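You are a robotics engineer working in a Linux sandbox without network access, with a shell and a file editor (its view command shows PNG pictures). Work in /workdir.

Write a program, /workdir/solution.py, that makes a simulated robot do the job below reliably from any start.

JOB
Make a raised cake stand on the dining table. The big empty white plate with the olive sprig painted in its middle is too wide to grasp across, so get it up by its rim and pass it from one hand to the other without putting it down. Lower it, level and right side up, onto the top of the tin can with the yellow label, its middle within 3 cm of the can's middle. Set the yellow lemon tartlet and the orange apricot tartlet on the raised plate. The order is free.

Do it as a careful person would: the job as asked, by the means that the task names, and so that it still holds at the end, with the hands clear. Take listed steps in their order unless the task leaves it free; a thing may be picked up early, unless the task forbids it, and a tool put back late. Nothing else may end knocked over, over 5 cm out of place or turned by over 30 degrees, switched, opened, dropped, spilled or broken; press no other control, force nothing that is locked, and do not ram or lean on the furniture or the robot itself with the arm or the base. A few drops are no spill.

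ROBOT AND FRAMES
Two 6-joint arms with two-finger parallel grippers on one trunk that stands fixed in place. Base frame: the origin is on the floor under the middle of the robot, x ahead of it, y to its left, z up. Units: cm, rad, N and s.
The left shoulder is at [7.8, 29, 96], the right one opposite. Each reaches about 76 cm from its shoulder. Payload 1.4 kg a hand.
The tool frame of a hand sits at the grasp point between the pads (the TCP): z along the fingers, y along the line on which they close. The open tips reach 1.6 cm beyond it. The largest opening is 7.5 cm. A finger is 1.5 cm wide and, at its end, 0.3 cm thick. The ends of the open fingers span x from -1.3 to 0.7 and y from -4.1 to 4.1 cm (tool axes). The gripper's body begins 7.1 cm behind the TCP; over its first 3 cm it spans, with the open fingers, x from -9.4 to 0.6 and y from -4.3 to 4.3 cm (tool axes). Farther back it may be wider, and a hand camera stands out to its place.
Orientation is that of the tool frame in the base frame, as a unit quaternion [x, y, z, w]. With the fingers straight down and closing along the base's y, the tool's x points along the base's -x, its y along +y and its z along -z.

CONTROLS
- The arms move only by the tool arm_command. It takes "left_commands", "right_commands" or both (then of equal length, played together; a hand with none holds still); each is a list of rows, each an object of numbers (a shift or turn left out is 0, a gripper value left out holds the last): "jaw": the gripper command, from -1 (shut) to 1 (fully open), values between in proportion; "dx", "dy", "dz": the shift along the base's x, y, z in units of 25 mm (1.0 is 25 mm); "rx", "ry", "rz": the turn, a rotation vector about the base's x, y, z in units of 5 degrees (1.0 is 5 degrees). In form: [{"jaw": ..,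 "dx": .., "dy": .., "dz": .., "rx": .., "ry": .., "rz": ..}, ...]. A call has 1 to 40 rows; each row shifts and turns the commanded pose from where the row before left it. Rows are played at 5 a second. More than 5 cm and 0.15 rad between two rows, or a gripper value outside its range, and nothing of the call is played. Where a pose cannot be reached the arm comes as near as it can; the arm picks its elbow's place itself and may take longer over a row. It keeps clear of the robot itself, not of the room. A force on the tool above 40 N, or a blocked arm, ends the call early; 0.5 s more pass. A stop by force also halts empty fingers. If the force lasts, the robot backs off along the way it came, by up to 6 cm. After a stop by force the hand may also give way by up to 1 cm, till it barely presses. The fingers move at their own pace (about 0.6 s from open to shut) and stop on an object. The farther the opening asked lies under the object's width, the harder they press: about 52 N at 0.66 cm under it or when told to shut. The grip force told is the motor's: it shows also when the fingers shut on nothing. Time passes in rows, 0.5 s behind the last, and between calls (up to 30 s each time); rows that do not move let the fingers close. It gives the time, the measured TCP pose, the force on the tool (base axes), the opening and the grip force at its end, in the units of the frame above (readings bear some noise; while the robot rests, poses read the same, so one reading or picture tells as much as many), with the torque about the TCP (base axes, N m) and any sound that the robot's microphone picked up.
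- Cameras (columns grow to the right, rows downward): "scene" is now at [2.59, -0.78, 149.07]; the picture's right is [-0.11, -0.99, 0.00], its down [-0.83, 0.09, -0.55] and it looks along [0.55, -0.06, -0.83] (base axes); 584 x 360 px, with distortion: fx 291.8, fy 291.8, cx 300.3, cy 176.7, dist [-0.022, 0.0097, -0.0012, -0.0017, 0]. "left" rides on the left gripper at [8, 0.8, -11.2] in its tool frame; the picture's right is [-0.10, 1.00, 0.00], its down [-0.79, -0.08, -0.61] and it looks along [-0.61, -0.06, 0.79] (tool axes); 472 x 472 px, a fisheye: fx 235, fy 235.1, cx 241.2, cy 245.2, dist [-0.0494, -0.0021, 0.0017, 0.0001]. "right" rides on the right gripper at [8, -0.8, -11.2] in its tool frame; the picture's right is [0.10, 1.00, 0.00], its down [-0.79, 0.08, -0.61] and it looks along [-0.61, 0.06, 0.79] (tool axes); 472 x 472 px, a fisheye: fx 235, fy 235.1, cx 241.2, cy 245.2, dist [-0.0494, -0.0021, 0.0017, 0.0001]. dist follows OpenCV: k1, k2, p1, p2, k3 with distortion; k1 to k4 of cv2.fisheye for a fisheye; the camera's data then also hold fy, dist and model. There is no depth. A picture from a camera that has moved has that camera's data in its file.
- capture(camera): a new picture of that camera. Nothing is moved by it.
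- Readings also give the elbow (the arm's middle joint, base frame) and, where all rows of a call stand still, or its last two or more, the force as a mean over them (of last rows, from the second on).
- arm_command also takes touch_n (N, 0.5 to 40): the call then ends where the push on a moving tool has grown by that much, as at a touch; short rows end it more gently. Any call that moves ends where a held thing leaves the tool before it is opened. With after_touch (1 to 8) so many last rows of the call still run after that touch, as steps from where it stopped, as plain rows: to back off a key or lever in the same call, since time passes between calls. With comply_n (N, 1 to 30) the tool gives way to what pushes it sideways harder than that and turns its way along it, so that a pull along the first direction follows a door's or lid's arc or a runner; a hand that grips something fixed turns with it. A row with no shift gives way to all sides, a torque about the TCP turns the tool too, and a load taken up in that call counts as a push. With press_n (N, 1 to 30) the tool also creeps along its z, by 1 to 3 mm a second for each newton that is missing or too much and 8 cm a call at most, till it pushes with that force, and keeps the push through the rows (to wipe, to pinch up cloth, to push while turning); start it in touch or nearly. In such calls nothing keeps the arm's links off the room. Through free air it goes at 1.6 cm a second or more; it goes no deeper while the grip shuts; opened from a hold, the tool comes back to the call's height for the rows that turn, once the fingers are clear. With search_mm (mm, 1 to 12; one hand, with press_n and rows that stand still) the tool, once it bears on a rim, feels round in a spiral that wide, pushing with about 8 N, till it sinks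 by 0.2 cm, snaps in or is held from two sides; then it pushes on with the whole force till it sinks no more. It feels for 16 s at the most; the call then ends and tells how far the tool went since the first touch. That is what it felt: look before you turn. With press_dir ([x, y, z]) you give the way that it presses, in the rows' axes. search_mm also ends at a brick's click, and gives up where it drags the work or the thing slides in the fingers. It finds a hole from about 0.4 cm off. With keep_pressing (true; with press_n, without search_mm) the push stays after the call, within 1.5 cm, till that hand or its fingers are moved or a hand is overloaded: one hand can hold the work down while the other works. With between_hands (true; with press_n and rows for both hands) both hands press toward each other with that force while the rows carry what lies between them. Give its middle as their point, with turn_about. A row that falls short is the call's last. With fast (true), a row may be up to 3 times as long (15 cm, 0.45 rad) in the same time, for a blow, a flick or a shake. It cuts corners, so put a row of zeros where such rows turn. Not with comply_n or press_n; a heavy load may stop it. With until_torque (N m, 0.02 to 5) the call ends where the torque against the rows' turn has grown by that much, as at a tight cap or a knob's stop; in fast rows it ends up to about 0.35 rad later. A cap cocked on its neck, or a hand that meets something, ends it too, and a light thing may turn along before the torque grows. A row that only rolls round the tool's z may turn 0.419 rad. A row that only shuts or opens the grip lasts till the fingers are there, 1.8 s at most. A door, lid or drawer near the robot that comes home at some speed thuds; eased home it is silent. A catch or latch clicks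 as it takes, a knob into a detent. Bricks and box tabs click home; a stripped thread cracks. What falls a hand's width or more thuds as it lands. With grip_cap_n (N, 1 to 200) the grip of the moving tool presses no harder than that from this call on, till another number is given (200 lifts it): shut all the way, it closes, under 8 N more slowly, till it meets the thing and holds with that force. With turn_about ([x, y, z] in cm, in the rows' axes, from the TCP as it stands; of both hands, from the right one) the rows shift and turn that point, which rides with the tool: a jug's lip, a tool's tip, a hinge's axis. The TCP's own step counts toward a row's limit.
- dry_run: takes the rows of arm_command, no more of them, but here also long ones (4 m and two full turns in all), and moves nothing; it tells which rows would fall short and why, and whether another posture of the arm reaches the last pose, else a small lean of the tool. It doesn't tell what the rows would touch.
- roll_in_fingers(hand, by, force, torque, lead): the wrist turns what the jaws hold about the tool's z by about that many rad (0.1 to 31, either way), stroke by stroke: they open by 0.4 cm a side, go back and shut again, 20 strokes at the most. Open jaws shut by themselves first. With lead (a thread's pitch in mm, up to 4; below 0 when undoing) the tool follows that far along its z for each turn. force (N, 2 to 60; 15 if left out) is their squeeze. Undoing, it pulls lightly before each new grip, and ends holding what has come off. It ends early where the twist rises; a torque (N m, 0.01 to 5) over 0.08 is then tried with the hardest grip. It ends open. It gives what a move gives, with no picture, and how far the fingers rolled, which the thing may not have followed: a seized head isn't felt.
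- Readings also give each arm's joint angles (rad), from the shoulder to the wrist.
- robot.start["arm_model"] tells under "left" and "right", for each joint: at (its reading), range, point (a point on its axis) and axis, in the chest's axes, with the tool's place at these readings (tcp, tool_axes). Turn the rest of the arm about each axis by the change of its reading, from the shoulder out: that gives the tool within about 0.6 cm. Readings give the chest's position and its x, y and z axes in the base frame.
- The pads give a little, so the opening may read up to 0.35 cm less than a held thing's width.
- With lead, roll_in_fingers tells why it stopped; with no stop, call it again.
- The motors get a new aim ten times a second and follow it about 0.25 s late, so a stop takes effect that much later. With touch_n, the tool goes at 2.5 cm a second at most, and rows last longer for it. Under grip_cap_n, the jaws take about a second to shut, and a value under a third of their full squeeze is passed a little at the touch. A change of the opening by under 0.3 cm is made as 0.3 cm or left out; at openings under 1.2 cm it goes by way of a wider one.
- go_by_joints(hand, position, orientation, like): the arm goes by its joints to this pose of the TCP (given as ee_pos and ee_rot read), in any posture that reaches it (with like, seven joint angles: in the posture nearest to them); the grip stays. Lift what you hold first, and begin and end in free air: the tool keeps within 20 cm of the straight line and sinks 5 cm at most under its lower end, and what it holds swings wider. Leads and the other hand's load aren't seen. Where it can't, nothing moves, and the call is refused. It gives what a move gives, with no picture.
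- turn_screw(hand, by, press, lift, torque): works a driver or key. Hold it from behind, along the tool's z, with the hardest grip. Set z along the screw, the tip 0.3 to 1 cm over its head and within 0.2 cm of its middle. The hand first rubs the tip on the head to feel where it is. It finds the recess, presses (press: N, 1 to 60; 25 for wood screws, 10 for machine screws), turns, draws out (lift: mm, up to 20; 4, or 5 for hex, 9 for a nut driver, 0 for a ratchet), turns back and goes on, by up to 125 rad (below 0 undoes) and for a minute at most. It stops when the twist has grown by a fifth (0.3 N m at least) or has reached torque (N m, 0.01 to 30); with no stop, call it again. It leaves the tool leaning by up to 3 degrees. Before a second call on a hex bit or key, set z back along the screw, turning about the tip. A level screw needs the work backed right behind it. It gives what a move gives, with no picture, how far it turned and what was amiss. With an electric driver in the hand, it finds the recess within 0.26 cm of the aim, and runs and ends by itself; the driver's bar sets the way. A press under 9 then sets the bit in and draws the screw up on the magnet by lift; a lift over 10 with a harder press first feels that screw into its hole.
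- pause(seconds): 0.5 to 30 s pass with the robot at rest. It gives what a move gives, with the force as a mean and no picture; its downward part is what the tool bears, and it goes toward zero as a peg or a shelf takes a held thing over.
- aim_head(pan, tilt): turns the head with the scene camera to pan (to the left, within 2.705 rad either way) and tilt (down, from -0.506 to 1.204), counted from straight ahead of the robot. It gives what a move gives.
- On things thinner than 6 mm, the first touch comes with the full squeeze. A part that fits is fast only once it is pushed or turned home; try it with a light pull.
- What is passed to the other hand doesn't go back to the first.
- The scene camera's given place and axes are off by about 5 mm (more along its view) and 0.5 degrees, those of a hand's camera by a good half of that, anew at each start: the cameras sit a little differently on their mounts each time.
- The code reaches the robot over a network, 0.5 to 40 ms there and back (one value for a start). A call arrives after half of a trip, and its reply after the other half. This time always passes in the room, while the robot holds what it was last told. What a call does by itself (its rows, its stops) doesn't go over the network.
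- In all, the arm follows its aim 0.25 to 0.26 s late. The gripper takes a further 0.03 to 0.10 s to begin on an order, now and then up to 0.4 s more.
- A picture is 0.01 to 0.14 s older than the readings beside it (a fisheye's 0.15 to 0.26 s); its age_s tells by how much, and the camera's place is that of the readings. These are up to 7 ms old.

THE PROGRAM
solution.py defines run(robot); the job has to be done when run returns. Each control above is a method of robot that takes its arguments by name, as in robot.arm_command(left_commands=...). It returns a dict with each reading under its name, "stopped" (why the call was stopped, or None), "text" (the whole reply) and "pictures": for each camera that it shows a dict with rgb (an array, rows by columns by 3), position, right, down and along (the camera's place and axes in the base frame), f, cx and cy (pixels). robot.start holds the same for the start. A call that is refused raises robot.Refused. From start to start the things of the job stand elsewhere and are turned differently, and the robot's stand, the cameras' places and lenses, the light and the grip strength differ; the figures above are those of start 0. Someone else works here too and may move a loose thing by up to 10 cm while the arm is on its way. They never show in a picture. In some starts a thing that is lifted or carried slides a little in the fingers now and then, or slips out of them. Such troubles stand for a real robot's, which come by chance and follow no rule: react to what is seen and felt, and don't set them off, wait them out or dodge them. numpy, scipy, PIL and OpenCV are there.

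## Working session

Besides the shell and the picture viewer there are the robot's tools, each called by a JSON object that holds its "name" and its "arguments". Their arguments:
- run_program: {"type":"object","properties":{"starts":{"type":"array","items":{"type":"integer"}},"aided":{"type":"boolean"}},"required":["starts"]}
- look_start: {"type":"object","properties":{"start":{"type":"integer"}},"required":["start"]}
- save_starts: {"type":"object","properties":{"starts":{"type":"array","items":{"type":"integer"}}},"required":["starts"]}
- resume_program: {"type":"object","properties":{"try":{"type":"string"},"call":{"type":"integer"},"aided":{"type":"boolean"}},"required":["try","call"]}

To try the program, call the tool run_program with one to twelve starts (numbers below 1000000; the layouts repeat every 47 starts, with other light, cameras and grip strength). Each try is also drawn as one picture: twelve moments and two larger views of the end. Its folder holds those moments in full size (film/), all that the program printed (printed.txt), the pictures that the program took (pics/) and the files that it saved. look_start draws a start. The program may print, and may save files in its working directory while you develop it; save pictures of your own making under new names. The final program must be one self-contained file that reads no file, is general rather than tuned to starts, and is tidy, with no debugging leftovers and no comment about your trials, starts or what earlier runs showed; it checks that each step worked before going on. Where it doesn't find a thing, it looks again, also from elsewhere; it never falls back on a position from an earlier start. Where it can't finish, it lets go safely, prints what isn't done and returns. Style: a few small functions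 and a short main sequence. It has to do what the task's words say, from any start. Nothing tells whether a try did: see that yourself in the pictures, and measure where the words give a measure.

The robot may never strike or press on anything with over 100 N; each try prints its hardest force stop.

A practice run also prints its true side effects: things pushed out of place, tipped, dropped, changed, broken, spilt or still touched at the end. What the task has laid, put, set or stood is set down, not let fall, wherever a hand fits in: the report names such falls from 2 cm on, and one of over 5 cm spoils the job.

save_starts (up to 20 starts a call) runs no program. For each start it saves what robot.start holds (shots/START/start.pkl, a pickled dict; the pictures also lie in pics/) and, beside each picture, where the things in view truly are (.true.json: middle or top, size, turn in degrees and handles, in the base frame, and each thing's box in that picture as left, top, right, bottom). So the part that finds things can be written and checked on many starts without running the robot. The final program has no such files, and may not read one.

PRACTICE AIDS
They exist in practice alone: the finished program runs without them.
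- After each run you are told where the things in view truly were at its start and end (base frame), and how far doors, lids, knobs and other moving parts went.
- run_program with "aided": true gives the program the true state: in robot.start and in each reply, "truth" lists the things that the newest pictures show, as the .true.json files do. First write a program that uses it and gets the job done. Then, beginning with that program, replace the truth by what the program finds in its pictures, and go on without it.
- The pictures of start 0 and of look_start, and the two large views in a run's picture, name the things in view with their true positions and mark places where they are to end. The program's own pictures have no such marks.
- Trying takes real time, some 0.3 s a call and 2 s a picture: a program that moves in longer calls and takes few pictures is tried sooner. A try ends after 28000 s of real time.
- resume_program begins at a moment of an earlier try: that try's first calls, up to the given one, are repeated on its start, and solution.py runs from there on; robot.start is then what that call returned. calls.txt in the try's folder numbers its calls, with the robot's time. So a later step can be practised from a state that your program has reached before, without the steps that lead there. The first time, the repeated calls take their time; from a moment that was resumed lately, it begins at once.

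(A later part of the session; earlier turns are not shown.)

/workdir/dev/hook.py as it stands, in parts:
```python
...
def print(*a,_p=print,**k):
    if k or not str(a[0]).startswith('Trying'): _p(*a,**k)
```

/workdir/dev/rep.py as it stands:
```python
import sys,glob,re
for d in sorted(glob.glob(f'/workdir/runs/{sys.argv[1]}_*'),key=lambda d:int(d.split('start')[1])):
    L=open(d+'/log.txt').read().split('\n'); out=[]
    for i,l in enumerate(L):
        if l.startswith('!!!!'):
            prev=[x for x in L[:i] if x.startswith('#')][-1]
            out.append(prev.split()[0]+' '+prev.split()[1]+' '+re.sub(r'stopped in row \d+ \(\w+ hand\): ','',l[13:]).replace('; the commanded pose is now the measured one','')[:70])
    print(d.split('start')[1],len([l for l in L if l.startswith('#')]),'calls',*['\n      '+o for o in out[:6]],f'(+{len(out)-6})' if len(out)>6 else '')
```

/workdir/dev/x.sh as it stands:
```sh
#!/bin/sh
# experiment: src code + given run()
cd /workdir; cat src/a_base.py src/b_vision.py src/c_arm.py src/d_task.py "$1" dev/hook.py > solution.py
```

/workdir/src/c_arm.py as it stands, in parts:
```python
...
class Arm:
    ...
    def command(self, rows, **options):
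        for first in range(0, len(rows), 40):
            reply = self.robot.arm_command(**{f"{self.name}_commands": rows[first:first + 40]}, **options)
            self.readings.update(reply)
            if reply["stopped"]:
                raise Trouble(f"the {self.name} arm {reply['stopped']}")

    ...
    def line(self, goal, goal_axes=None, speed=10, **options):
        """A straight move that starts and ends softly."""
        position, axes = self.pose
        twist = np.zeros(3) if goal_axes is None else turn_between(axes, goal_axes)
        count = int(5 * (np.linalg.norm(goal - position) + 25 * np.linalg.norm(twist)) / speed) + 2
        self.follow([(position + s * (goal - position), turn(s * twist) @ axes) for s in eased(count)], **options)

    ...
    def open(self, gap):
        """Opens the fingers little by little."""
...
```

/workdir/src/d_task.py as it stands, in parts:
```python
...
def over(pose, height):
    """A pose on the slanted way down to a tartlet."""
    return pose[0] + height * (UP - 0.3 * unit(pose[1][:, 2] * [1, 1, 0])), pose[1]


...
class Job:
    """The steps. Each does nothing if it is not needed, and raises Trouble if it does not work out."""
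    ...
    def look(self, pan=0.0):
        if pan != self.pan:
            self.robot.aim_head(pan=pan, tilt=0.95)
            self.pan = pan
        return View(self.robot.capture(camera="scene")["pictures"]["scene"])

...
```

{"name": "run_program", "arguments": {"starts": [56,58,60,61,63,64,76,78,80,82,87,88], "aided": true}}

```text
start 56: the program ran to its end; ended at 226 s after 133 calls; force stops 0; side effects: apricot tartlet broken; picture: runs/030_start56/film.png
truly, at the start (base frame, cm): dinner plate middle [52.8, -37.1, 77.4], turned 176.0 degrees; can of fruit middle [60.0, -15.5, 82.2], turned 46.0 degrees; lemon tartlet middle [63.6, 1.5, 78.1], turned 36.0 degrees; apricot tartlet middle [62.5, 10.7, 78.8], turned 143.0 degrees
truly, at the end (base frame, cm): dinner plate middle [60.1, -15.6, 88.9], turned -170.0 degrees; can of fruit middle [60.0, -15.5, 82.2], turned 46.0 degrees; lemon tartlet middle [61.0, -11.4, 90.5], turned 0.0 degrees; apricot tartlet middle [55.3, -16.5, 91.2], turned 126.0 degrees
Done.

start 58: the program ran to its end; ended at 222 s after 136 calls; force stops 0; side effects: none; picture: runs/030_start58/film.png
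truly, at the start (base frame, cm): dinner plate middle [53.5, -24.1, 77.4], turned -85.0 degrees; can of fruit middle [75.7, 4.0, 82.2], turned 128.0 degrees; lemon tartlet middle [53.5, 26.0, 78.1], turned 88.0 degrees; apricot tartlet middle [64.1, 5.4, 78.8], turned 95.0 degrees
truly, at the end (base frame, cm): dinner plate middle [75.1, 4.2, 88.9], turned -40.0 degrees; can of fruit middle [75.7, 4.0, 82.2], turned 128.0 degrees; lemon tartlet middle [73.9, 8.1, 90.5], turned 88.0 degrees; apricot tartlet middle [71.0, 1.4, 91.2], turned 112.0 degrees
Done.

start 60: the program ran to its end; ended at 274 s after 174 calls; force stops 0; side effects: apricot tartlet broken; picture: runs/030_start60/film.png
truly, at the start (base frame, cm): dinner plate middle [58.1, -44.4, 77.4], turned 82.0 degrees; can of fruit middle [61.3, -13.5, 82.2], turned -25.0 degrees; lemon tartlet middle [47.7, 5.4, 78.1], turned -37.0 degrees; apricot tartlet middle [58.2, 11.9, 78.8], turned -166.0 degrees
truly, at the end (base frame, cm): dinner plate middle [61.0, -13.5, 88.9], turned 109.0 degrees; can of fruit middle [61.3, -13.5, 82.2], turned -25.0 degrees; lemon tartlet middle [63.0, -10.0, 90.5], turned -58.0 degrees; apricot tartlet middle [57.4, -16.3, 91.2], turned -176.0 degrees
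Done.

start 61: the program ran to its end; ended at 212 s after 129 calls; force stops 0; side effects: none; picture: runs/030_start61/film.png
truly, at the start (base frame, cm): dinner plate middle [62.7, -37.8, 77.4], turned 171.0 degrees; can of fruit middle [72.5, -12.1, 82.2], turned -53.0 degrees; lemon tartlet middle [51.4, 5.4, 78.1], turned 80.0 degrees; apricot tartlet middle [72.4, 23.6, 78.8], turned -107.0 degrees
truly, at the end (base frame, cm): dinner plate middle [72.7, -12.0, 88.9], turned -137.0 degrees; can of fruit middle [72.5, -12.1, 82.2], turned -53.0 degrees; lemon tartlet middle [72.3, -7.5, 90.5], turned 95.0 degrees; apricot tartlet middle [69.7, -14.8, 91.2], turned -117.0 degrees
Done.

start 63: the program ran to its end; ended at 236 s after 153 calls; force stops 0; side effects: none; picture: runs/030_start63/film.png
truly, at the start (base frame, cm): dinner plate middle [59.9, -28.6, 77.4], turned 1.0 degrees; can of fruit middle [68.8, -1.7, 82.2], turned 117.0 degrees; lemon tartlet middle [55.2, 23.8, 78.1], turned -155.0 degrees; apricot tartlet middle [71.0, 12.2, 78.8], turned 38.0 degrees
truly, at the end (base frame, cm): dinner plate middle [68.4, -1.7, 88.9], turned 30.0 degrees; can of fruit middle [68.8, -1.7, 82.2], turned 117.0 degrees; lemon tartlet middle [68.2, 2.7, 90.5], turned -166.0 degrees; apricot tartlet middle [65.2, -5.3, 91.2], turned 28.0 degrees
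Done.

start 64: the program ran to its end; ended at 235 s after 140 calls; force stops 0; side effects: none; picture: runs/030_start64/film.png
truly, at the start (base frame, cm): dinner plate middle [52.8, -37.1, 77.4], turned -102.0 degrees; can of fruit middle [77.0, -10.3, 82.2], turned 65.0 degrees; lemon tartlet middle [50.0, 24.0, 78.1], turned 70.0 degrees; apricot tartlet middle [62.4, 24.4, 78.8], turned -85.0 degrees
truly, at the end (base frame, cm): dinner plate middle [76.7, -10.3, 88.9], turned -49.0 degrees; can of fruit middle [77.0, -10.3, 82.2], turned 65.0 degrees; lemon tartlet middle [76.8, -5.9, 90.5], turned 66.0 degrees; apricot tartlet middle [73.5, -12.6, 91.2], turned -85.0 degrees
Done.

start 76: the program ran to its end; ended at 201 s after 122 calls; force stops 0; side effects: none; picture: runs/030_start76/film.png
truly, at the start (base frame, cm): dinner plate middle [59.7, -23.2, 77.4], turned -47.0 degrees; can of fruit middle [56.0, 2.3, 82.2], turned 91.0 degrees; lemon tartlet middle [65.7, 6.7, 78.1], turned 128.0 degrees; apricot tartlet middle [58.9, 28.2, 78.8], turned -91.0 degrees
truly, at the end (base frame, cm): dinner plate middle [56.0, 2.5, 88.9], turned -26.0 degrees; can of fruit middle [56.0, 2.3, 82.2], turned 91.0 degrees; lemon tartlet middle [57.1, 7.5, 90.5], turned 138.0 degrees; apricot tartlet middle [52.5, 1.3, 91.2], turned -118.0 degrees
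Done.

start 78: the program ran to its end; ended at 222 s after 135 calls; force stops 0; side effects: none; picture: runs/030_start78/film.png
truly, at the start (base frame, cm): dinner plate middle [33.9, 0.8, 77.4], turned -148.0 degrees; can of fruit middle [55.9, -15.4, 82.2], turned -95.0 degrees; lemon tartlet middle [60.0, 25.8, 78.1], turned 156.0 degrees; apricot tartlet middle [58.8, 4.3, 78.8], turned 147.0 degrees
truly, at the end (base frame, cm): dinner plate middle [55.7, -15.4, 88.9], turned 171.0 degrees; can of fruit middle [55.9, -15.4, 82.2], turned -95.0 degrees; lemon tartlet middle [58.2, -12.0, 90.5], turned 111.0 degrees; apricot tartlet middle [51.3, -15.6, 91.2], turned 121.0 degrees
Done.

start 80: the program ran to its end; ended at 216 s after 131 calls; force stops 0; side effects: none; picture: runs/030_start80/film.png
truly, at the start (base frame, cm): dinner plate middle [56.1, -37.6, 77.4], turned 107.0 degrees; can of fruit middle [72.6, 0.9, 82.2], turned -176.0 degrees; lemon tartlet middle [53.1, 10.0, 78.1], turned -40.0 degrees; apricot tartlet middle [75.4, 11.8, 78.8], turned 47.0 degrees
truly, at the end (base frame, cm): dinner plate middle [72.5, 1.2, 88.9], turned 164.0 degrees; can of fruit middle [72.6, 0.9, 82.2], turned -176.0 degrees; lemon tartlet middle [72.0, 6.1, 90.5], turned -22.0 degrees; apricot tartlet middle [69.9, -0.9, 91.2], turned 62.0 degrees
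Done.

start 82: the program ran to its end; ended at 211 s after 126 calls; force stops 0; side effects: none; picture: runs/030_start82/film.png
truly, at the start (base frame, cm): dinner plate middle [49.0, -33.8, 77.4], turned 72.0 degrees; can of fruit middle [50.6, -2.2, 82.2], turned -130.0 degrees; lemon tartlet middle [58.9, 12.1, 78.1], turned 154.0 degrees; apricot tartlet middle [69.8, 23.2, 78.8], turned -75.0 degrees
truly, at the end (base frame, cm): dinner plate middle [50.5, -2.2, 88.9], turned 97.0 degrees; can of fruit middle [50.6, -2.2, 82.2], turned -130.0 degrees; lemon tartlet middle [50.0, 2.9, 90.5], turned 143.0 degrees; apricot tartlet middle [46.1, -3.1, 91.2], turned -98.0 degrees
Done.

start 87: the program ran to its end; ended at 221 s after 132 calls; force stops 0; side effects: none; picture: runs/030_start87/film.png
truly, at the start (base frame, cm): dinner plate middle [55.6, -32.2, 77.4], turned -132.0 degrees; can of fruit middle [77.6, -9.2, 82.2], turned 126.0 degrees; lemon tartlet middle [51.0, 5.1, 78.1], turned -102.0 degrees; apricot tartlet middle [75.3, 19.0, 78.8], turned 164.0 degrees
truly, at the end (base frame, cm): dinner plate middle [77.7, -9.1, 88.9], turned -73.0 degrees; can of fruit middle [77.6, -9.2, 82.2], turned 126.0 degrees; lemon tartlet middle [81.3, -9.9, 90.5], turned -75.0 degrees; apricot tartlet middle [74.3, -12.2, 91.2], turned 167.0 degrees
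Done.

start 88: the program ran to its end; ended at 212 s after 129 calls; force stops 0; side effects: none; picture: runs/030_start88/film.png
truly, at the start (base frame, cm): dinner plate middle [49.3, -39.5, 77.4], turned 24.0 degrees; can of fruit middle [66.6, -12.7, 82.2], turned -28.0 degrees; lemon tartlet middle [49.6, 16.2, 78.1], turned -175.0 degrees; apricot tartlet middle [68.1, 22.8, 78.8], turned 54.0 degrees
truly, at the end (base frame, cm): dinner plate middle [66.3, -12.4, 88.9], turned 65.0 degrees; can of fruit middle [66.6, -12.7, 82.2], turned -28.0 degrees; lemon tartlet middle [67.1, -8.2, 90.5], turned 177.0 degrees; apricot tartlet middle [62.0, -14.0, 91.2], turned 38.0 degrees
Done.
```

```bash
cd /workdir; python3 dev/rep.py 030; for s in 56 60; do echo == $s; grep -E "^#|fit (apr|lem)|TROUB" runs/030_start$s/log.txt | awk '/pick_tartlet/{c++} c>11' | grep -E "pick_t|place_t|fit|TROUB|\[apr" | head -40 | cut -c1-170; done
```

```text
56 131 calls 
58 134 calls 
60 171 calls 
      #75 pick_tartlet:773<serve:807 the apricot tartlet is not where it was 
61 127 calls 
63 151 calls 
64 137 calls 
      #68 pick_tartlet:773<serve:807 the apricot tartlet is not where it was 
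76 120 calls 
78 133 calls 
80 129 calls 
82 124 calls 
87 130 calls 
88 127 calls 
== 56
#38 pick_tartlet:784<serve:807 t65 l [58.5  1.5 92.8] [ 4 46  1] F[ 1  0 -2] g4.32 5N 
#39 place_tartlet:790<serve:808 t69 l [ 41.5  13.1 105.8] [-38  43  -1] F[ 2 -2  1] g4.32 6N 
#40 carry:612<place_tartlet:791 PIC14 scene [lem [ 41.3  12.8 104.5] 1]
#41 carry:620<place_tartlet:791 t71 r [ 44.6 -30.6  94.6] [26 11 87] F[ 0 -1 -4] g0.36 50N 
#42 carry:621<place_tartlet:791 PIC15 scene [din [ 52.9 -26.3  94.2] 2]
#43 carry:620<place_tartlet:791 t74 r [ 45.5 -21.9  94.1] [38 11 88] F[-3 -2 -3] g0.36 50N 
#44 carry:621<place_tartlet:791 PIC16 scene [din [ 52.6 -16.   93.6] 1]
#45 carry:620<place_tartlet:791 t77 r [ 47.  -13.1  94.2] [47 12 88] F[-4  0 -3] g0.36 50N 
#46 carry:621<place_tartlet:791 PIC17 scene [din [53.  -6.2 93.5] 0]
#47 place_tartlet:792<serve:808 PIC18 scene
#48 place_tartlet:794<serve:808 t80 l [ 51.    0.5 105.6] [-39  43   0] F[-6  4 -4] g4.32 5N 
#49 place_tartlet:794<serve:808 t81 l [ 51.3   0.2 105.1] [-39  44   0] F[-5  2 -4] g4.32 6N 
#50 place_tartlet:795<serve:808 PIC19 left [lem [ 51.3   0.  103.7] 1]
#51 place_tartlet:796<serve:808 t83 l [53.4 -1.4 98.9] [-38  44   0] F[1 0 1] g4.28 5N 
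#52 place_tartlet:796<serve:808 t84 l [53.2 -1.5 98.2] [-38  44   0] F[0 0 1] g4.28 4N 
#53 place_tartlet:797<serve:808 t86 l [54.  -2.  95.9] [-38  44   0] F[1 0 2] g4.28 5N 
#54 withdraw:817<place_tartlet:798 t88 l [54.1 -2.1 95.8] [-38  44   0] F[-2  1  1] g5.83 0N 
#55 withdraw:822<place_tartlet:798 t90 l [ 52.2  -0.6 102.9] [-38  45   0] F[ 0  0 -2] g5.83 0N 
#56 withdraw:824<place_tartlet:798 t97 l [ 21.8  48.9 102.9] [32 79  2] F[ 0 -2 -2] g5.83 0N 
#60 pick_tartlet:768<serve:807 PIC23 scene
#61 carry:612<pick_tartlet:769 PIC24 scene
#62 carry:620<pick_tartlet:769 t101 r [ 46.3 -23.   93.9] [35 13 86] F[ 3  0 -8] g0.32 50N 
#63 carry:621<pick_tartlet:769 PIC25 scene [din [ 53.8 -16.7  92.9] 1] [lem [ 55.6 -12.7  93.8] 1]
#64 carry:620<pick_tartlet:769 t104 r [ 44.7 -32.6  94.4] [18 13 83] F[-1  0 -5] g0.32 50N 
#65 carry:621<pick_tartlet:769 PIC26 scene [din [ 53.8 -28.7  93.4] 3] [lem [ 56.6 -25.3  94.2] 3]
#66 carry:620<pick_tartlet:769 t106 r [ 44.8 -32.5  94.5] [19 12 85] F[-2  2 -4] g0.32 50N 
#67 carry:621<pick_tartlet:769 PIC27 scene [din [ 53.8 -28.4  93.7] 1] [lem [ 56.6 -25.1  94.6] 1]
#68 pick_tartlet:770<serve:807 t112 l [56.2 13.2 98.9] [-19  44   0] F[-4  2 -1] g7.45 0N 
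#69 pick_tartlet:772<serve:807 t114 l [58.8 12.2 91.9] [-19  43   0] F[0 0 2] g7.45 0N 
#70 pick_tartlet:772<serve:807 t115 l [58.5 12.4 91.3] [-19  44   0] F[0 1 2] g7.45 0N 
#71 pick_tartlet:773<serve:807 PIC28 left
      fit apricot [62.2 10.1 75.7] ax[0. 0.] q0.77
      fit apricot [62.2 10.1 75.6] ax[0. 0.] q0.77
#72 pick_tartlet:772<serve:807 t117 l [60.2 10.9 83.5] [-18  45   0] F[-2  1  1] g7.45 0N 
#73 pick_tartlet:772<serve:807 t118 l [60.4 10.7 83.6] [-18  44   0] F[-5  1  0] g7.45 0N 
#74 pick_tartlet:773<serve:807 PIC29 left
      fit apricot [62.2 10.4 75.9] ax[0. 0.] q0.81
      fit apricot [62.2 10.4 75.9] ax[0. 0.] q0.80
#75 pick_tartlet:779<serve:807 t120 l [61.7 10.3 78.8] [-18  44   0] F[-6  3  1] g7.45 0N 
#76 pick_tartlet:780<serve:807 t126 l [62.1 10.3 79.1] [-18  43   0] F[0 1 0] g3.24 5N 
== 60
#61 pick_tartlet:768<serve:807 PIC24 scene
#62 carry:612<pick_tartlet:769 PIC25 scene
#63 carry:620<pick_tartlet:769 t101 r [ 45.3 -23.5  95.1] [44 12 86] F[ 4  0 -7] g0.34 59N 
#64 carry:621<pick_tartlet:769 PIC26 scene [din [ 52.1 -16.6  93.5] 1] [lem [ 54.3 -13.2  94.3] 1]
#65 carry:620<pick_tartlet:769 t104 r [ 44.  -33.1  95.5] [29 12 85] F[ 2 -1 -8] g0.34 59N 
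#66 carry:621<pick_tartlet:769 PIC27 scene [din [ 52.4 -28.   94. ] 2] [lem [ 55.5 -25.3  94.9] 2]
#67 carry:620<pick_tartlet:769 t106 r [ 44.1 -33.2  95.8] [27 11 86] F[ 0 -1 -3] g0.34 58N 
#68 carry:621<pick_tartlet:769 PIC28 scene [din [ 52.7 -28.5  94.6] 2] [lem [ 55.8 -25.9  95.5] 2]
#69 pick_tartlet:770<serve:807 t112 l [52.7 14.7 98.7] [-18  44   0] F[-4  2 -1] g7.49 0N 
#70 pick_tartlet:772<serve:807 t113 l [55.7 13.8 92.2] [-18  43   0] F[-1  0  2] g7.49 0N 
#71 pick_tartlet:772<serve:807 t114 l [55.4 13.9 91.5] [-18  44   0] F[ 1 -2  1] g7.49 0N 
#72 pick_tartlet:773<serve:807 PIC29 left
      fit apricot [59.3 11.1 77.4] ax[0. 0.] q0.87
      fit apricot [59.3 11.1 77.4] ax[0. 0.] q0.88
#73 pick_tartlet:772<serve:807 t116 l [57.1 12.1 85.1] [-19  45   0] F[-4  3  0] g7.49 0N 
#74 pick_tartlet:772<serve:807 t117 l [57.6 11.8 85.5] [-18  44   0] F[-2  2  2] g7.49 0N 
#75 pick_tartlet:773<serve:807 PIC30 left [apr [57.4  2.2 76.5] 0]
      fit apricot [59.3 11.1 77.4] ax[0. 0.] q0.00
!!!! TROUBLE the apricot tartlet is not where it was
#82 pick_tartlet:768<serve:807 PIC34 scene
#83 pick_tartlet:770<serve:807 t136 l [51.9  5.1 98.6] [-29  44   0] F[-4  2 -2] g7.49 0N 
#84 pick_tartlet:772<serve:807 t137 l [53.9  4.  92.4] [-28  43   0] F[0 0 2] g7.49 0N 
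#85 pick_tartlet:772<serve:807 t138 l [54.   4.2 91.2] [-28  44   0] F[-4  2  0] g7.49 0N 
#86 pick_tartlet:773<serve:807 PIC35 left
      fit apricot [58.   1.2 77.9] ax[0. 0.] q0.90
      fit apricot [58.   1.2 77.9] ax[0. 0.] q0.90
#87 pick_tartlet:772<serve:807 t140 l [56.1  2.4 85.8] [-28  45   0] F[-4  3  0] g7.49 0N 
#88 pick_tartlet:772<serve:807 t141 l [56.4  2.  85.8] [-28  44   0] F[-4  3  0] g7.49 0N 
#89 pick_tartlet:773<serve:807 PIC36 left
      fit apricot [57.6  1.  77.6] ax[0. 0.] q0.88
      fit apricot [57.6  1.  77.6] ax[0. 0.] q0.88
#90 pick_tartlet:779<serve:807 t144 l [57.7  1.1 81. ] [-28  43   0] F[1 0 1] g7.49 0N 
#91 pick_tartlet:779<serve:807 t145 l [57.3  1.2 80.5] [-28  44   0] F[1 0 1] g7.49 0N 
#92 pick_tartlet:780<serve:807 t150 l [57.2  1.2 80.4] [-28  44   0] F[ 6 -4  1] g3.25 7N 
#93 pick_tartlet:784<serve:807 t154 l [52.7  3.7 95.8] [-28  46   0] F[ 0  0 -3] g3.25 7N 
#94 place_tartlet:790<serve:808 t156 l [ 41.5  13.  105.8] [-38  43   0] F[ 2 -2  1] g3.25 7N 
#95 carry:612<place_tartlet:791 PIC37 scene [apr [ 41.5  13.3 102. ] 2]
#96 carry:620<place_tartlet:791 t159 r [ 44.6 -24.1  94.8] [39 10 89] F[-3 -1 -4] g0.34 59N 
#97 carry:621<place_tartlet:791 PIC38 scene [din [ 52.1 -18.1  93.5] 2] [lem [ 54.6 -14.9  94.5] 2]
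#98 carry:620<place_tartlet:791 t162 r [ 46.6 -14.3  95.4] [54  9 88] F[-4  0 -4] g0.34 59N 
```

```bash
cd /workdir && cat > dev/x2.py <<'E'

def run(robot):
    job=Job(robot); arm=job.left
    for aim in (4.4,4.2,4.1,4.0,3.9,3.8,3.7,3.6):
        arm.command([{"jaw": 5.0/3.75-1}]*3)
        t=job.readings['clock']
        arm.command([{"jaw": aim/3.75-1}]*3, grip_cap_n=2); a=(round(job.readings['clock']-t,1),arm.gap,job.readings['left_grip_force'])
        arm.command([{}]*4); print(aim,a,arm.gap,job.readings['left_grip_force'])
    arm.open(7.5)
    arm.line(*over(arm.pose,5))
    arm.look()
E
dev/x.sh dev/x2.py; grep -h -B1 -A1 "pick_tartlet:780" runs/030_*/log.txt | grep ":780" | awk '{print $3, $(NF-1), $NF}' | tr '\n' ';'
```

```text
t61 g4.32 5N;t126 g3.24 5N;t56 g4.35 7N;t119 g3.67 6N;t59 g4.32 6N;t150 g3.25 7N;t60 g4.3 5N;t116 g4.04 2N;t57 g4.32 6N;t114 g4.05 2N;t58 g4.28 5N;t137 g4.01 2N;t60 g4.29 5N;t111 g4.02 2N;t66 g4.3 6N;t125 g4.03 2N;t60 g4.29 6N;t119 g3.76 5N;t59 g4.27 4N;t116 g4.01 2N;t61 g4.29 6N;t118 g4.03 2N;t61 g4.32 6N;t118 g3.8 4N;
```

{"name": "resume_program", "arguments": {"try": "030_start60", "call": 91, "aided": true}}

```text
start 60: the program ran to its end; ended at 154 s after 5 calls; force stops 0; side effects: apricot tartlet is still touched; dinner plate is still touched; picture: runs/031_start60/film.png
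truly, at the start (base frame, cm): dinner plate middle [58.1, -44.4, 77.4], turned 82.0 degrees; can of fruit middle [61.3, -13.5, 82.2], turned -25.0 degrees; lemon tartlet middle [47.7, 5.4, 78.1], turned -37.0 degrees; apricot tartlet middle [58.2, 11.9, 78.8], turned -166.0 degrees
truly, at the end (base frame, cm): dinner plate middle [52.3, -28.9, 91.9], turned 86.0 degrees; can of fruit middle [61.3, -13.5, 82.2], turned -25.0 degrees; lemon tartlet middle [55.6, -26.5, 93.2], turned -82.0 degrees; apricot tartlet middle [57.3, 2.0, 78.8], turned -163.0 degrees; flower jug middle [95.1, 24.6, 86.6], turned 130.0 degrees; wire napkin holder middle [83.0, 39.5, 81.1], turned 166.0 degrees
4.4 (1.7, 4.24, 1.3) 4.24 1.3
uncaught the left arm stopped in row 3 (left hand): the held thing left the tool; the commanded pose is now the measured one
```

```bash
cd /workdir && cat build.sh && wc -l src/* && cat src/a_base.py src/c_arm.py
```

```text
#!/bin/sh
cd /workdir; cat src/a_base.py src/b_vision.py src/c_arm.py src/d_task.py > solution.py
[ "$1" = final ] || cat dev/hook.py >> solution.py
python3 -c "import ast;ast.parse(open('/workdir/solution.py').read())"
   67 src/a_base.py
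  193 src/b_vision.py
  163 src/c_arm.py
  455 src/d_task.py
  878 total
"""Builds a cake stand: plate up by its rim, from hand to hand, onto the can, two tartlets on it.

Units are cm, rad and N, in the robot's base frame.
"""
from collections import namedtuple
from itertools import product

import cv2
import numpy as np
from scipy.ndimage import maximum_filter
from scipy.optimize import least_squares
from scipy.spatial.transform import Rotation

deg = np.radians
UP = np.array([0.0, 0.0, 1.0])
DINING_HEIGHT = 76.0            # first guess of the table's top; the plate's outline gives the real one

# All things are round: rings of (radius, height), counted from the middle of their foot.
SHAPES = {
    "plate": np.array([(7.0, 0.0), (12.42, 1.45), (12.42, 1.8)]),
    "can": np.array([(4.25, 0.0), (4.25, 11.5)]),
    "lemon": np.array([(1.55, 1.65), (1.85, 2.1), (1.45, 2.7), (0.5, 3.15)]),      # its fruit; the crust is too pale
    "apricot": np.array([(1.65, 0.0), (2.22, 3.05), (1.7, 4.0), (0.55, 4.6)]),
}
PLATE_WEIGHT, PLATE_FLOOR = 4.5, 0.8
TARTLETS = ("lemon", "apricot")

Seen = namedtuple("Seen", "foot axis quality")


class Trouble(Exception):
    """A step did not work out."""


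def level_at(foot):
    return Seen(foot, UP, 1.0)


def unit(v):
    return v / np.linalg.norm(v, axis=-1, keepdims=True)


def bearing(angle):
    return np.array([np.cos(angle), np.sin(angle), 0.0])


def direction(start, goal):
    return np.arctan2(goal[1] - start[1], goal[0] - start[0])


def apart(a, b):
    """Horizontal distance."""
    return float(np.hypot(a[0] - b[0], a[1] - b[1]))


def turn(vector):
    return Rotation.from_rotvec(vector).as_matrix()


def tipping(axis):
    """The shortest turn that takes the vertical to this axis."""
    return turn(np.cross(UP, axis) / np.sinc(tilt(axis) / np.pi))


def tilt(axis):
    return float(np.arccos(np.clip(axis[2], -1, 1)))



# ---------------------------------------------------------------- moving

def grip_frame(heading, pitch, roll=0.0):
    """Tool axes with the fingers along heading, pitched down; at roll 0 the camera is underneath."""
    along = np.cos(pitch) * bearing(heading) - np.sin(pitch) * UP
    across = bearing(heading + np.pi / 2)
    return np.column_stack([np.cross(across, along), across, along]) @ turn(roll * UP)


def turn_between(first, second):
    return Rotation.from_matrix(second @ first.T).as_rotvec()


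def moved(pose, step):
    return pose[0] + step[:3], turn(step[3:]) @ pose[1]


def eased(count):
    return (1 - np.cos(np.pi * np.arange(1, count + 1) / count)) / 2


def rows_for(step, count):
    """A shift and turn as so many equal rows."""
    row = step / count / np.repeat([2.5, deg(5)], 3)
    return [dict(zip(("dx", "dy", "dz", "rx", "ry", "rz"), map(float, row)))] * count


class Arm:
    """One arm: its geometry, its moves and its camera. A pose is (position, matrix of the tool's axes)."""

    UPPER, FORE, BEND, WRIST, HAND, OFFSET = 26.4, 25.22, 0.24, 7.4, 16.62, 4.4
    STIFFNESS = np.array([9000, 9000, 9000, 850, 750, 750])     # N cm / rad
    CAMERA = np.array([8.9, 0, -12.4])                          # middle of its housing, in the tool's axes
    STAND = np.array([17, 44, 87])                              # upper front corner of the robot's stand

    def __init__(self, robot, name, readings):
        self.robot, self.name, self.readings = robot, name, readings
        self.side = 1 if name == "left" else -1
        self.base = np.array(readings["chest position"]) + [6, 30 * self.side, 0]
        self.load = None

    @property
    def pose(self):
        return (np.array(self.readings[f"{self.name}_ee_pos"]),
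                Rotation.from_quat(self.readings[f"{self.name}_ee_rot"]).as_matrix())

    @property
    def gap(self):
        return self.readings[f"{self.name}_finger_gap"]

    def joints(self, position, axes):
        """The joint angles of a pose, and by how much the arm could stretch farther."""
        x, z = axes[:, 0], axes[:, 2]
        wrist = position - self.HAND * z - self.OFFSET * x - self.base
        swivel = np.arctan2(wrist[1], wrist[0])
        out = bearing(swivel)
        dip = np.arctan2(z @ out, z[2]) % (2 * np.pi)
        far, high = wrist @ out - self.WRIST * np.sin(dip) - 2, wrist[2] - self.WRIST * np.cos(dip)
        span = np.hypot(far, high)
        elbow = np.arccos(np.clip((span ** 2 - self.UPPER ** 2 - self.FORE ** 2) / (2 * self.UPPER * self.FORE), -1, 1))
        shoulder = np.arctan2(far, high) - np.arctan2(self.FORE * np.sin(elbow), self.UPPER + self.FORE * np.cos(elbow))
        plain = np.cos(dip) * out - np.sin(dip) * UP
        angles = [swivel, shoulder, elbow, dip - shoulder - elbow - self.BEND,
                  np.arcsin(z @ bearing(swivel + np.pi / 2)), np.arctan2(np.cross(plain, x) @ z, plain @ x)]
        return np.array(angles), self.UPPER + self.FORE - span

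    def pose_at(self, angles):
        swivel, shoulder, elbow, nod, yaw, roll = angles
        link = lambda angle: np.sin(angle) * bearing(swivel) + np.cos(angle) * UP
        dip = shoulder + elbow + self.BEND + nod
        wrist = (self.base + 2 * bearing(swivel) + self.UPPER * link(shoulder)
                 + self.FORE * link(shoulder + elbow) + self.WRIST * link(dip))
        z = np.cos(yaw) * link(dip) + np.sin(yaw) * bearing(swivel + np.pi / 2)
        x = turn(roll * z) @ link(dip + np.pi / 2)
        return wrist + self.HAND * z + self.OFFSET * x, np.column_stack([x, np.cross(z, x), z])

    def ease(self, *poses):
        """The least distance, in rad, from the arm's limits over these poses; below 0 is out of reach."""
        margins = []
        for position, axes in poses:
            (_, shoulder, elbow, nod, yaw, roll), stretch = self.joints(position, axes)
            off_stand = np.linalg.norm(np.maximum(np.abs(position + axes @ self.CAMERA) - self.STAND, 0)) - 2.5
            margins += [2 - shoulder, 2.7 - elbow, 1.4 - abs(nod), 2 * (1.4 - abs(yaw)), 2 - abs(roll),
                        stretch / 10, off_stand / 10]
        return min(margins)

    def within_reach(self, pose):
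        """The pose, drawn in as far as the stretched arm needs."""
        lacking = max(0.2 - self.joints(*pose)[1], 0)
        return pose[0] - lacking * bearing(direction(self.base, pose[0])), pose[1]

    def sag(self, pose, middle):
        """The shift and turn by which the soft joints give under a plate whose middle (tool axes) is this."""
        angles = self.joints(*pose)[0]
        position, axes = self.pose_at(angles)
        nudged = [self.pose_at(angles + 1e-3 * joint) for joint in np.eye(6)]
        levers = np.array([(position - place + (axes - turned) @ middle)[2] for place, turned in nudged]) / 1e-3
        place, turned = self.pose_at(angles + PLATE_WEIGHT * levers / self.STIFFNESS)
        return np.append(place - position, turn_between(axes, turned))

    def command(self, rows, **options):
        for first in range(0, len(rows), 40):
            reply = self.robot.arm_command(**{f"{self.name}_commands": rows[first:first + 40]}, **options)
            self.readings.update(reply)
            if reply["stopped"]:
                raise Trouble(f"the {self.name} arm {reply['stopped']}")

    def follow(self, poses, gap=None, **options):
        rows, (position, axes) = [], self.pose
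        jaw = {} if gap is None else {"jaw": gap / 3.75 - 1}
        for goal, goal_axes in poses:
            step = np.append(goal - position, turn_between(axes, goal_axes))
            count = int(max(np.linalg.norm(step[:3]) / 4, np.linalg.norm(step[3:]) / 0.14)) + 1
            rows += [{**row, **jaw} for row in rows_for(step, count)]
            position, axes = goal, goal_axes
        self.command(rows + [{}], **options)

    def line(self, goal, goal_axes=None, speed=10, **options):
        """A straight move that starts and ends softly."""
        position, axes = self.pose
        twist = np.zeros(3) if goal_axes is None else turn_between(axes, goal_axes)
        count = int(5 * (np.linalg.norm(goal - position) + 25 * np.linalg.norm(twist)) / speed) + 2
        self.follow([(position + s * (goal - position), turn(s * twist) @ axes) for s in eased(count)], **options)

    def shift(self, offset, **options):
        self.line(self.pose[0] + offset, **options)

    def settle(self, goal, goal_axes, **options):
        """A straight move, and another one for what the soft joints left over."""
        self.line(goal, goal_axes, **options)
        if np.linalg.norm(goal - self.pose[0]) > 0.25:
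            self.line(goal, goal_axes, **options)

    def swing(self, goal, goal_axes, **options):
        """A long move through free air, joint by joint; the arm swivels where it is drawn in the most."""
        start, end = self.joints(*self.pose)[0], self.joints(goal, goal_axes)[0]
        outward = apart(goal, self.base) > apart(self.pose[0], self.base)
        via = np.append(end[0], start[1:]) if outward else np.append(start[0], end[1:])
        self.follow([self.pose_at(first + s * (last - first)) for first, last in ((start, via), (via, end))
                     for s in eased(int(np.abs(last - first).max() / 0.1) + 2)], **options)

    def park(self):
        """Out of the head camera's way."""
        place = self.base + [16, 19 * self.side, 6]
        if np.linalg.norm(place - self.pose[0]) > 3:
            self.swing(place, grip_frame(deg(30) * self.side, deg(80)))

    def shut(self, force=200):
        self.command([{"jaw": -1}] * (5 if force > 8 else 12), grip_cap_n=force)

    def open(self, gap):
        """Opens the fingers little by little."""
        self.load = None
        for _ in range(4):
            if self.gap < gap - 0.4:
                self.command([{"jaw": float(width) / 3.75 - 1} for width in np.linspace(self.gap, gap, 7)[1:]] + [{}])
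        if self.gap < gap - 1.5:
            raise Trouble(f"the {self.name} hand does not open")

    def look(self):
        return View(self.robot.capture(camera=self.name)["pictures"][self.name])
```

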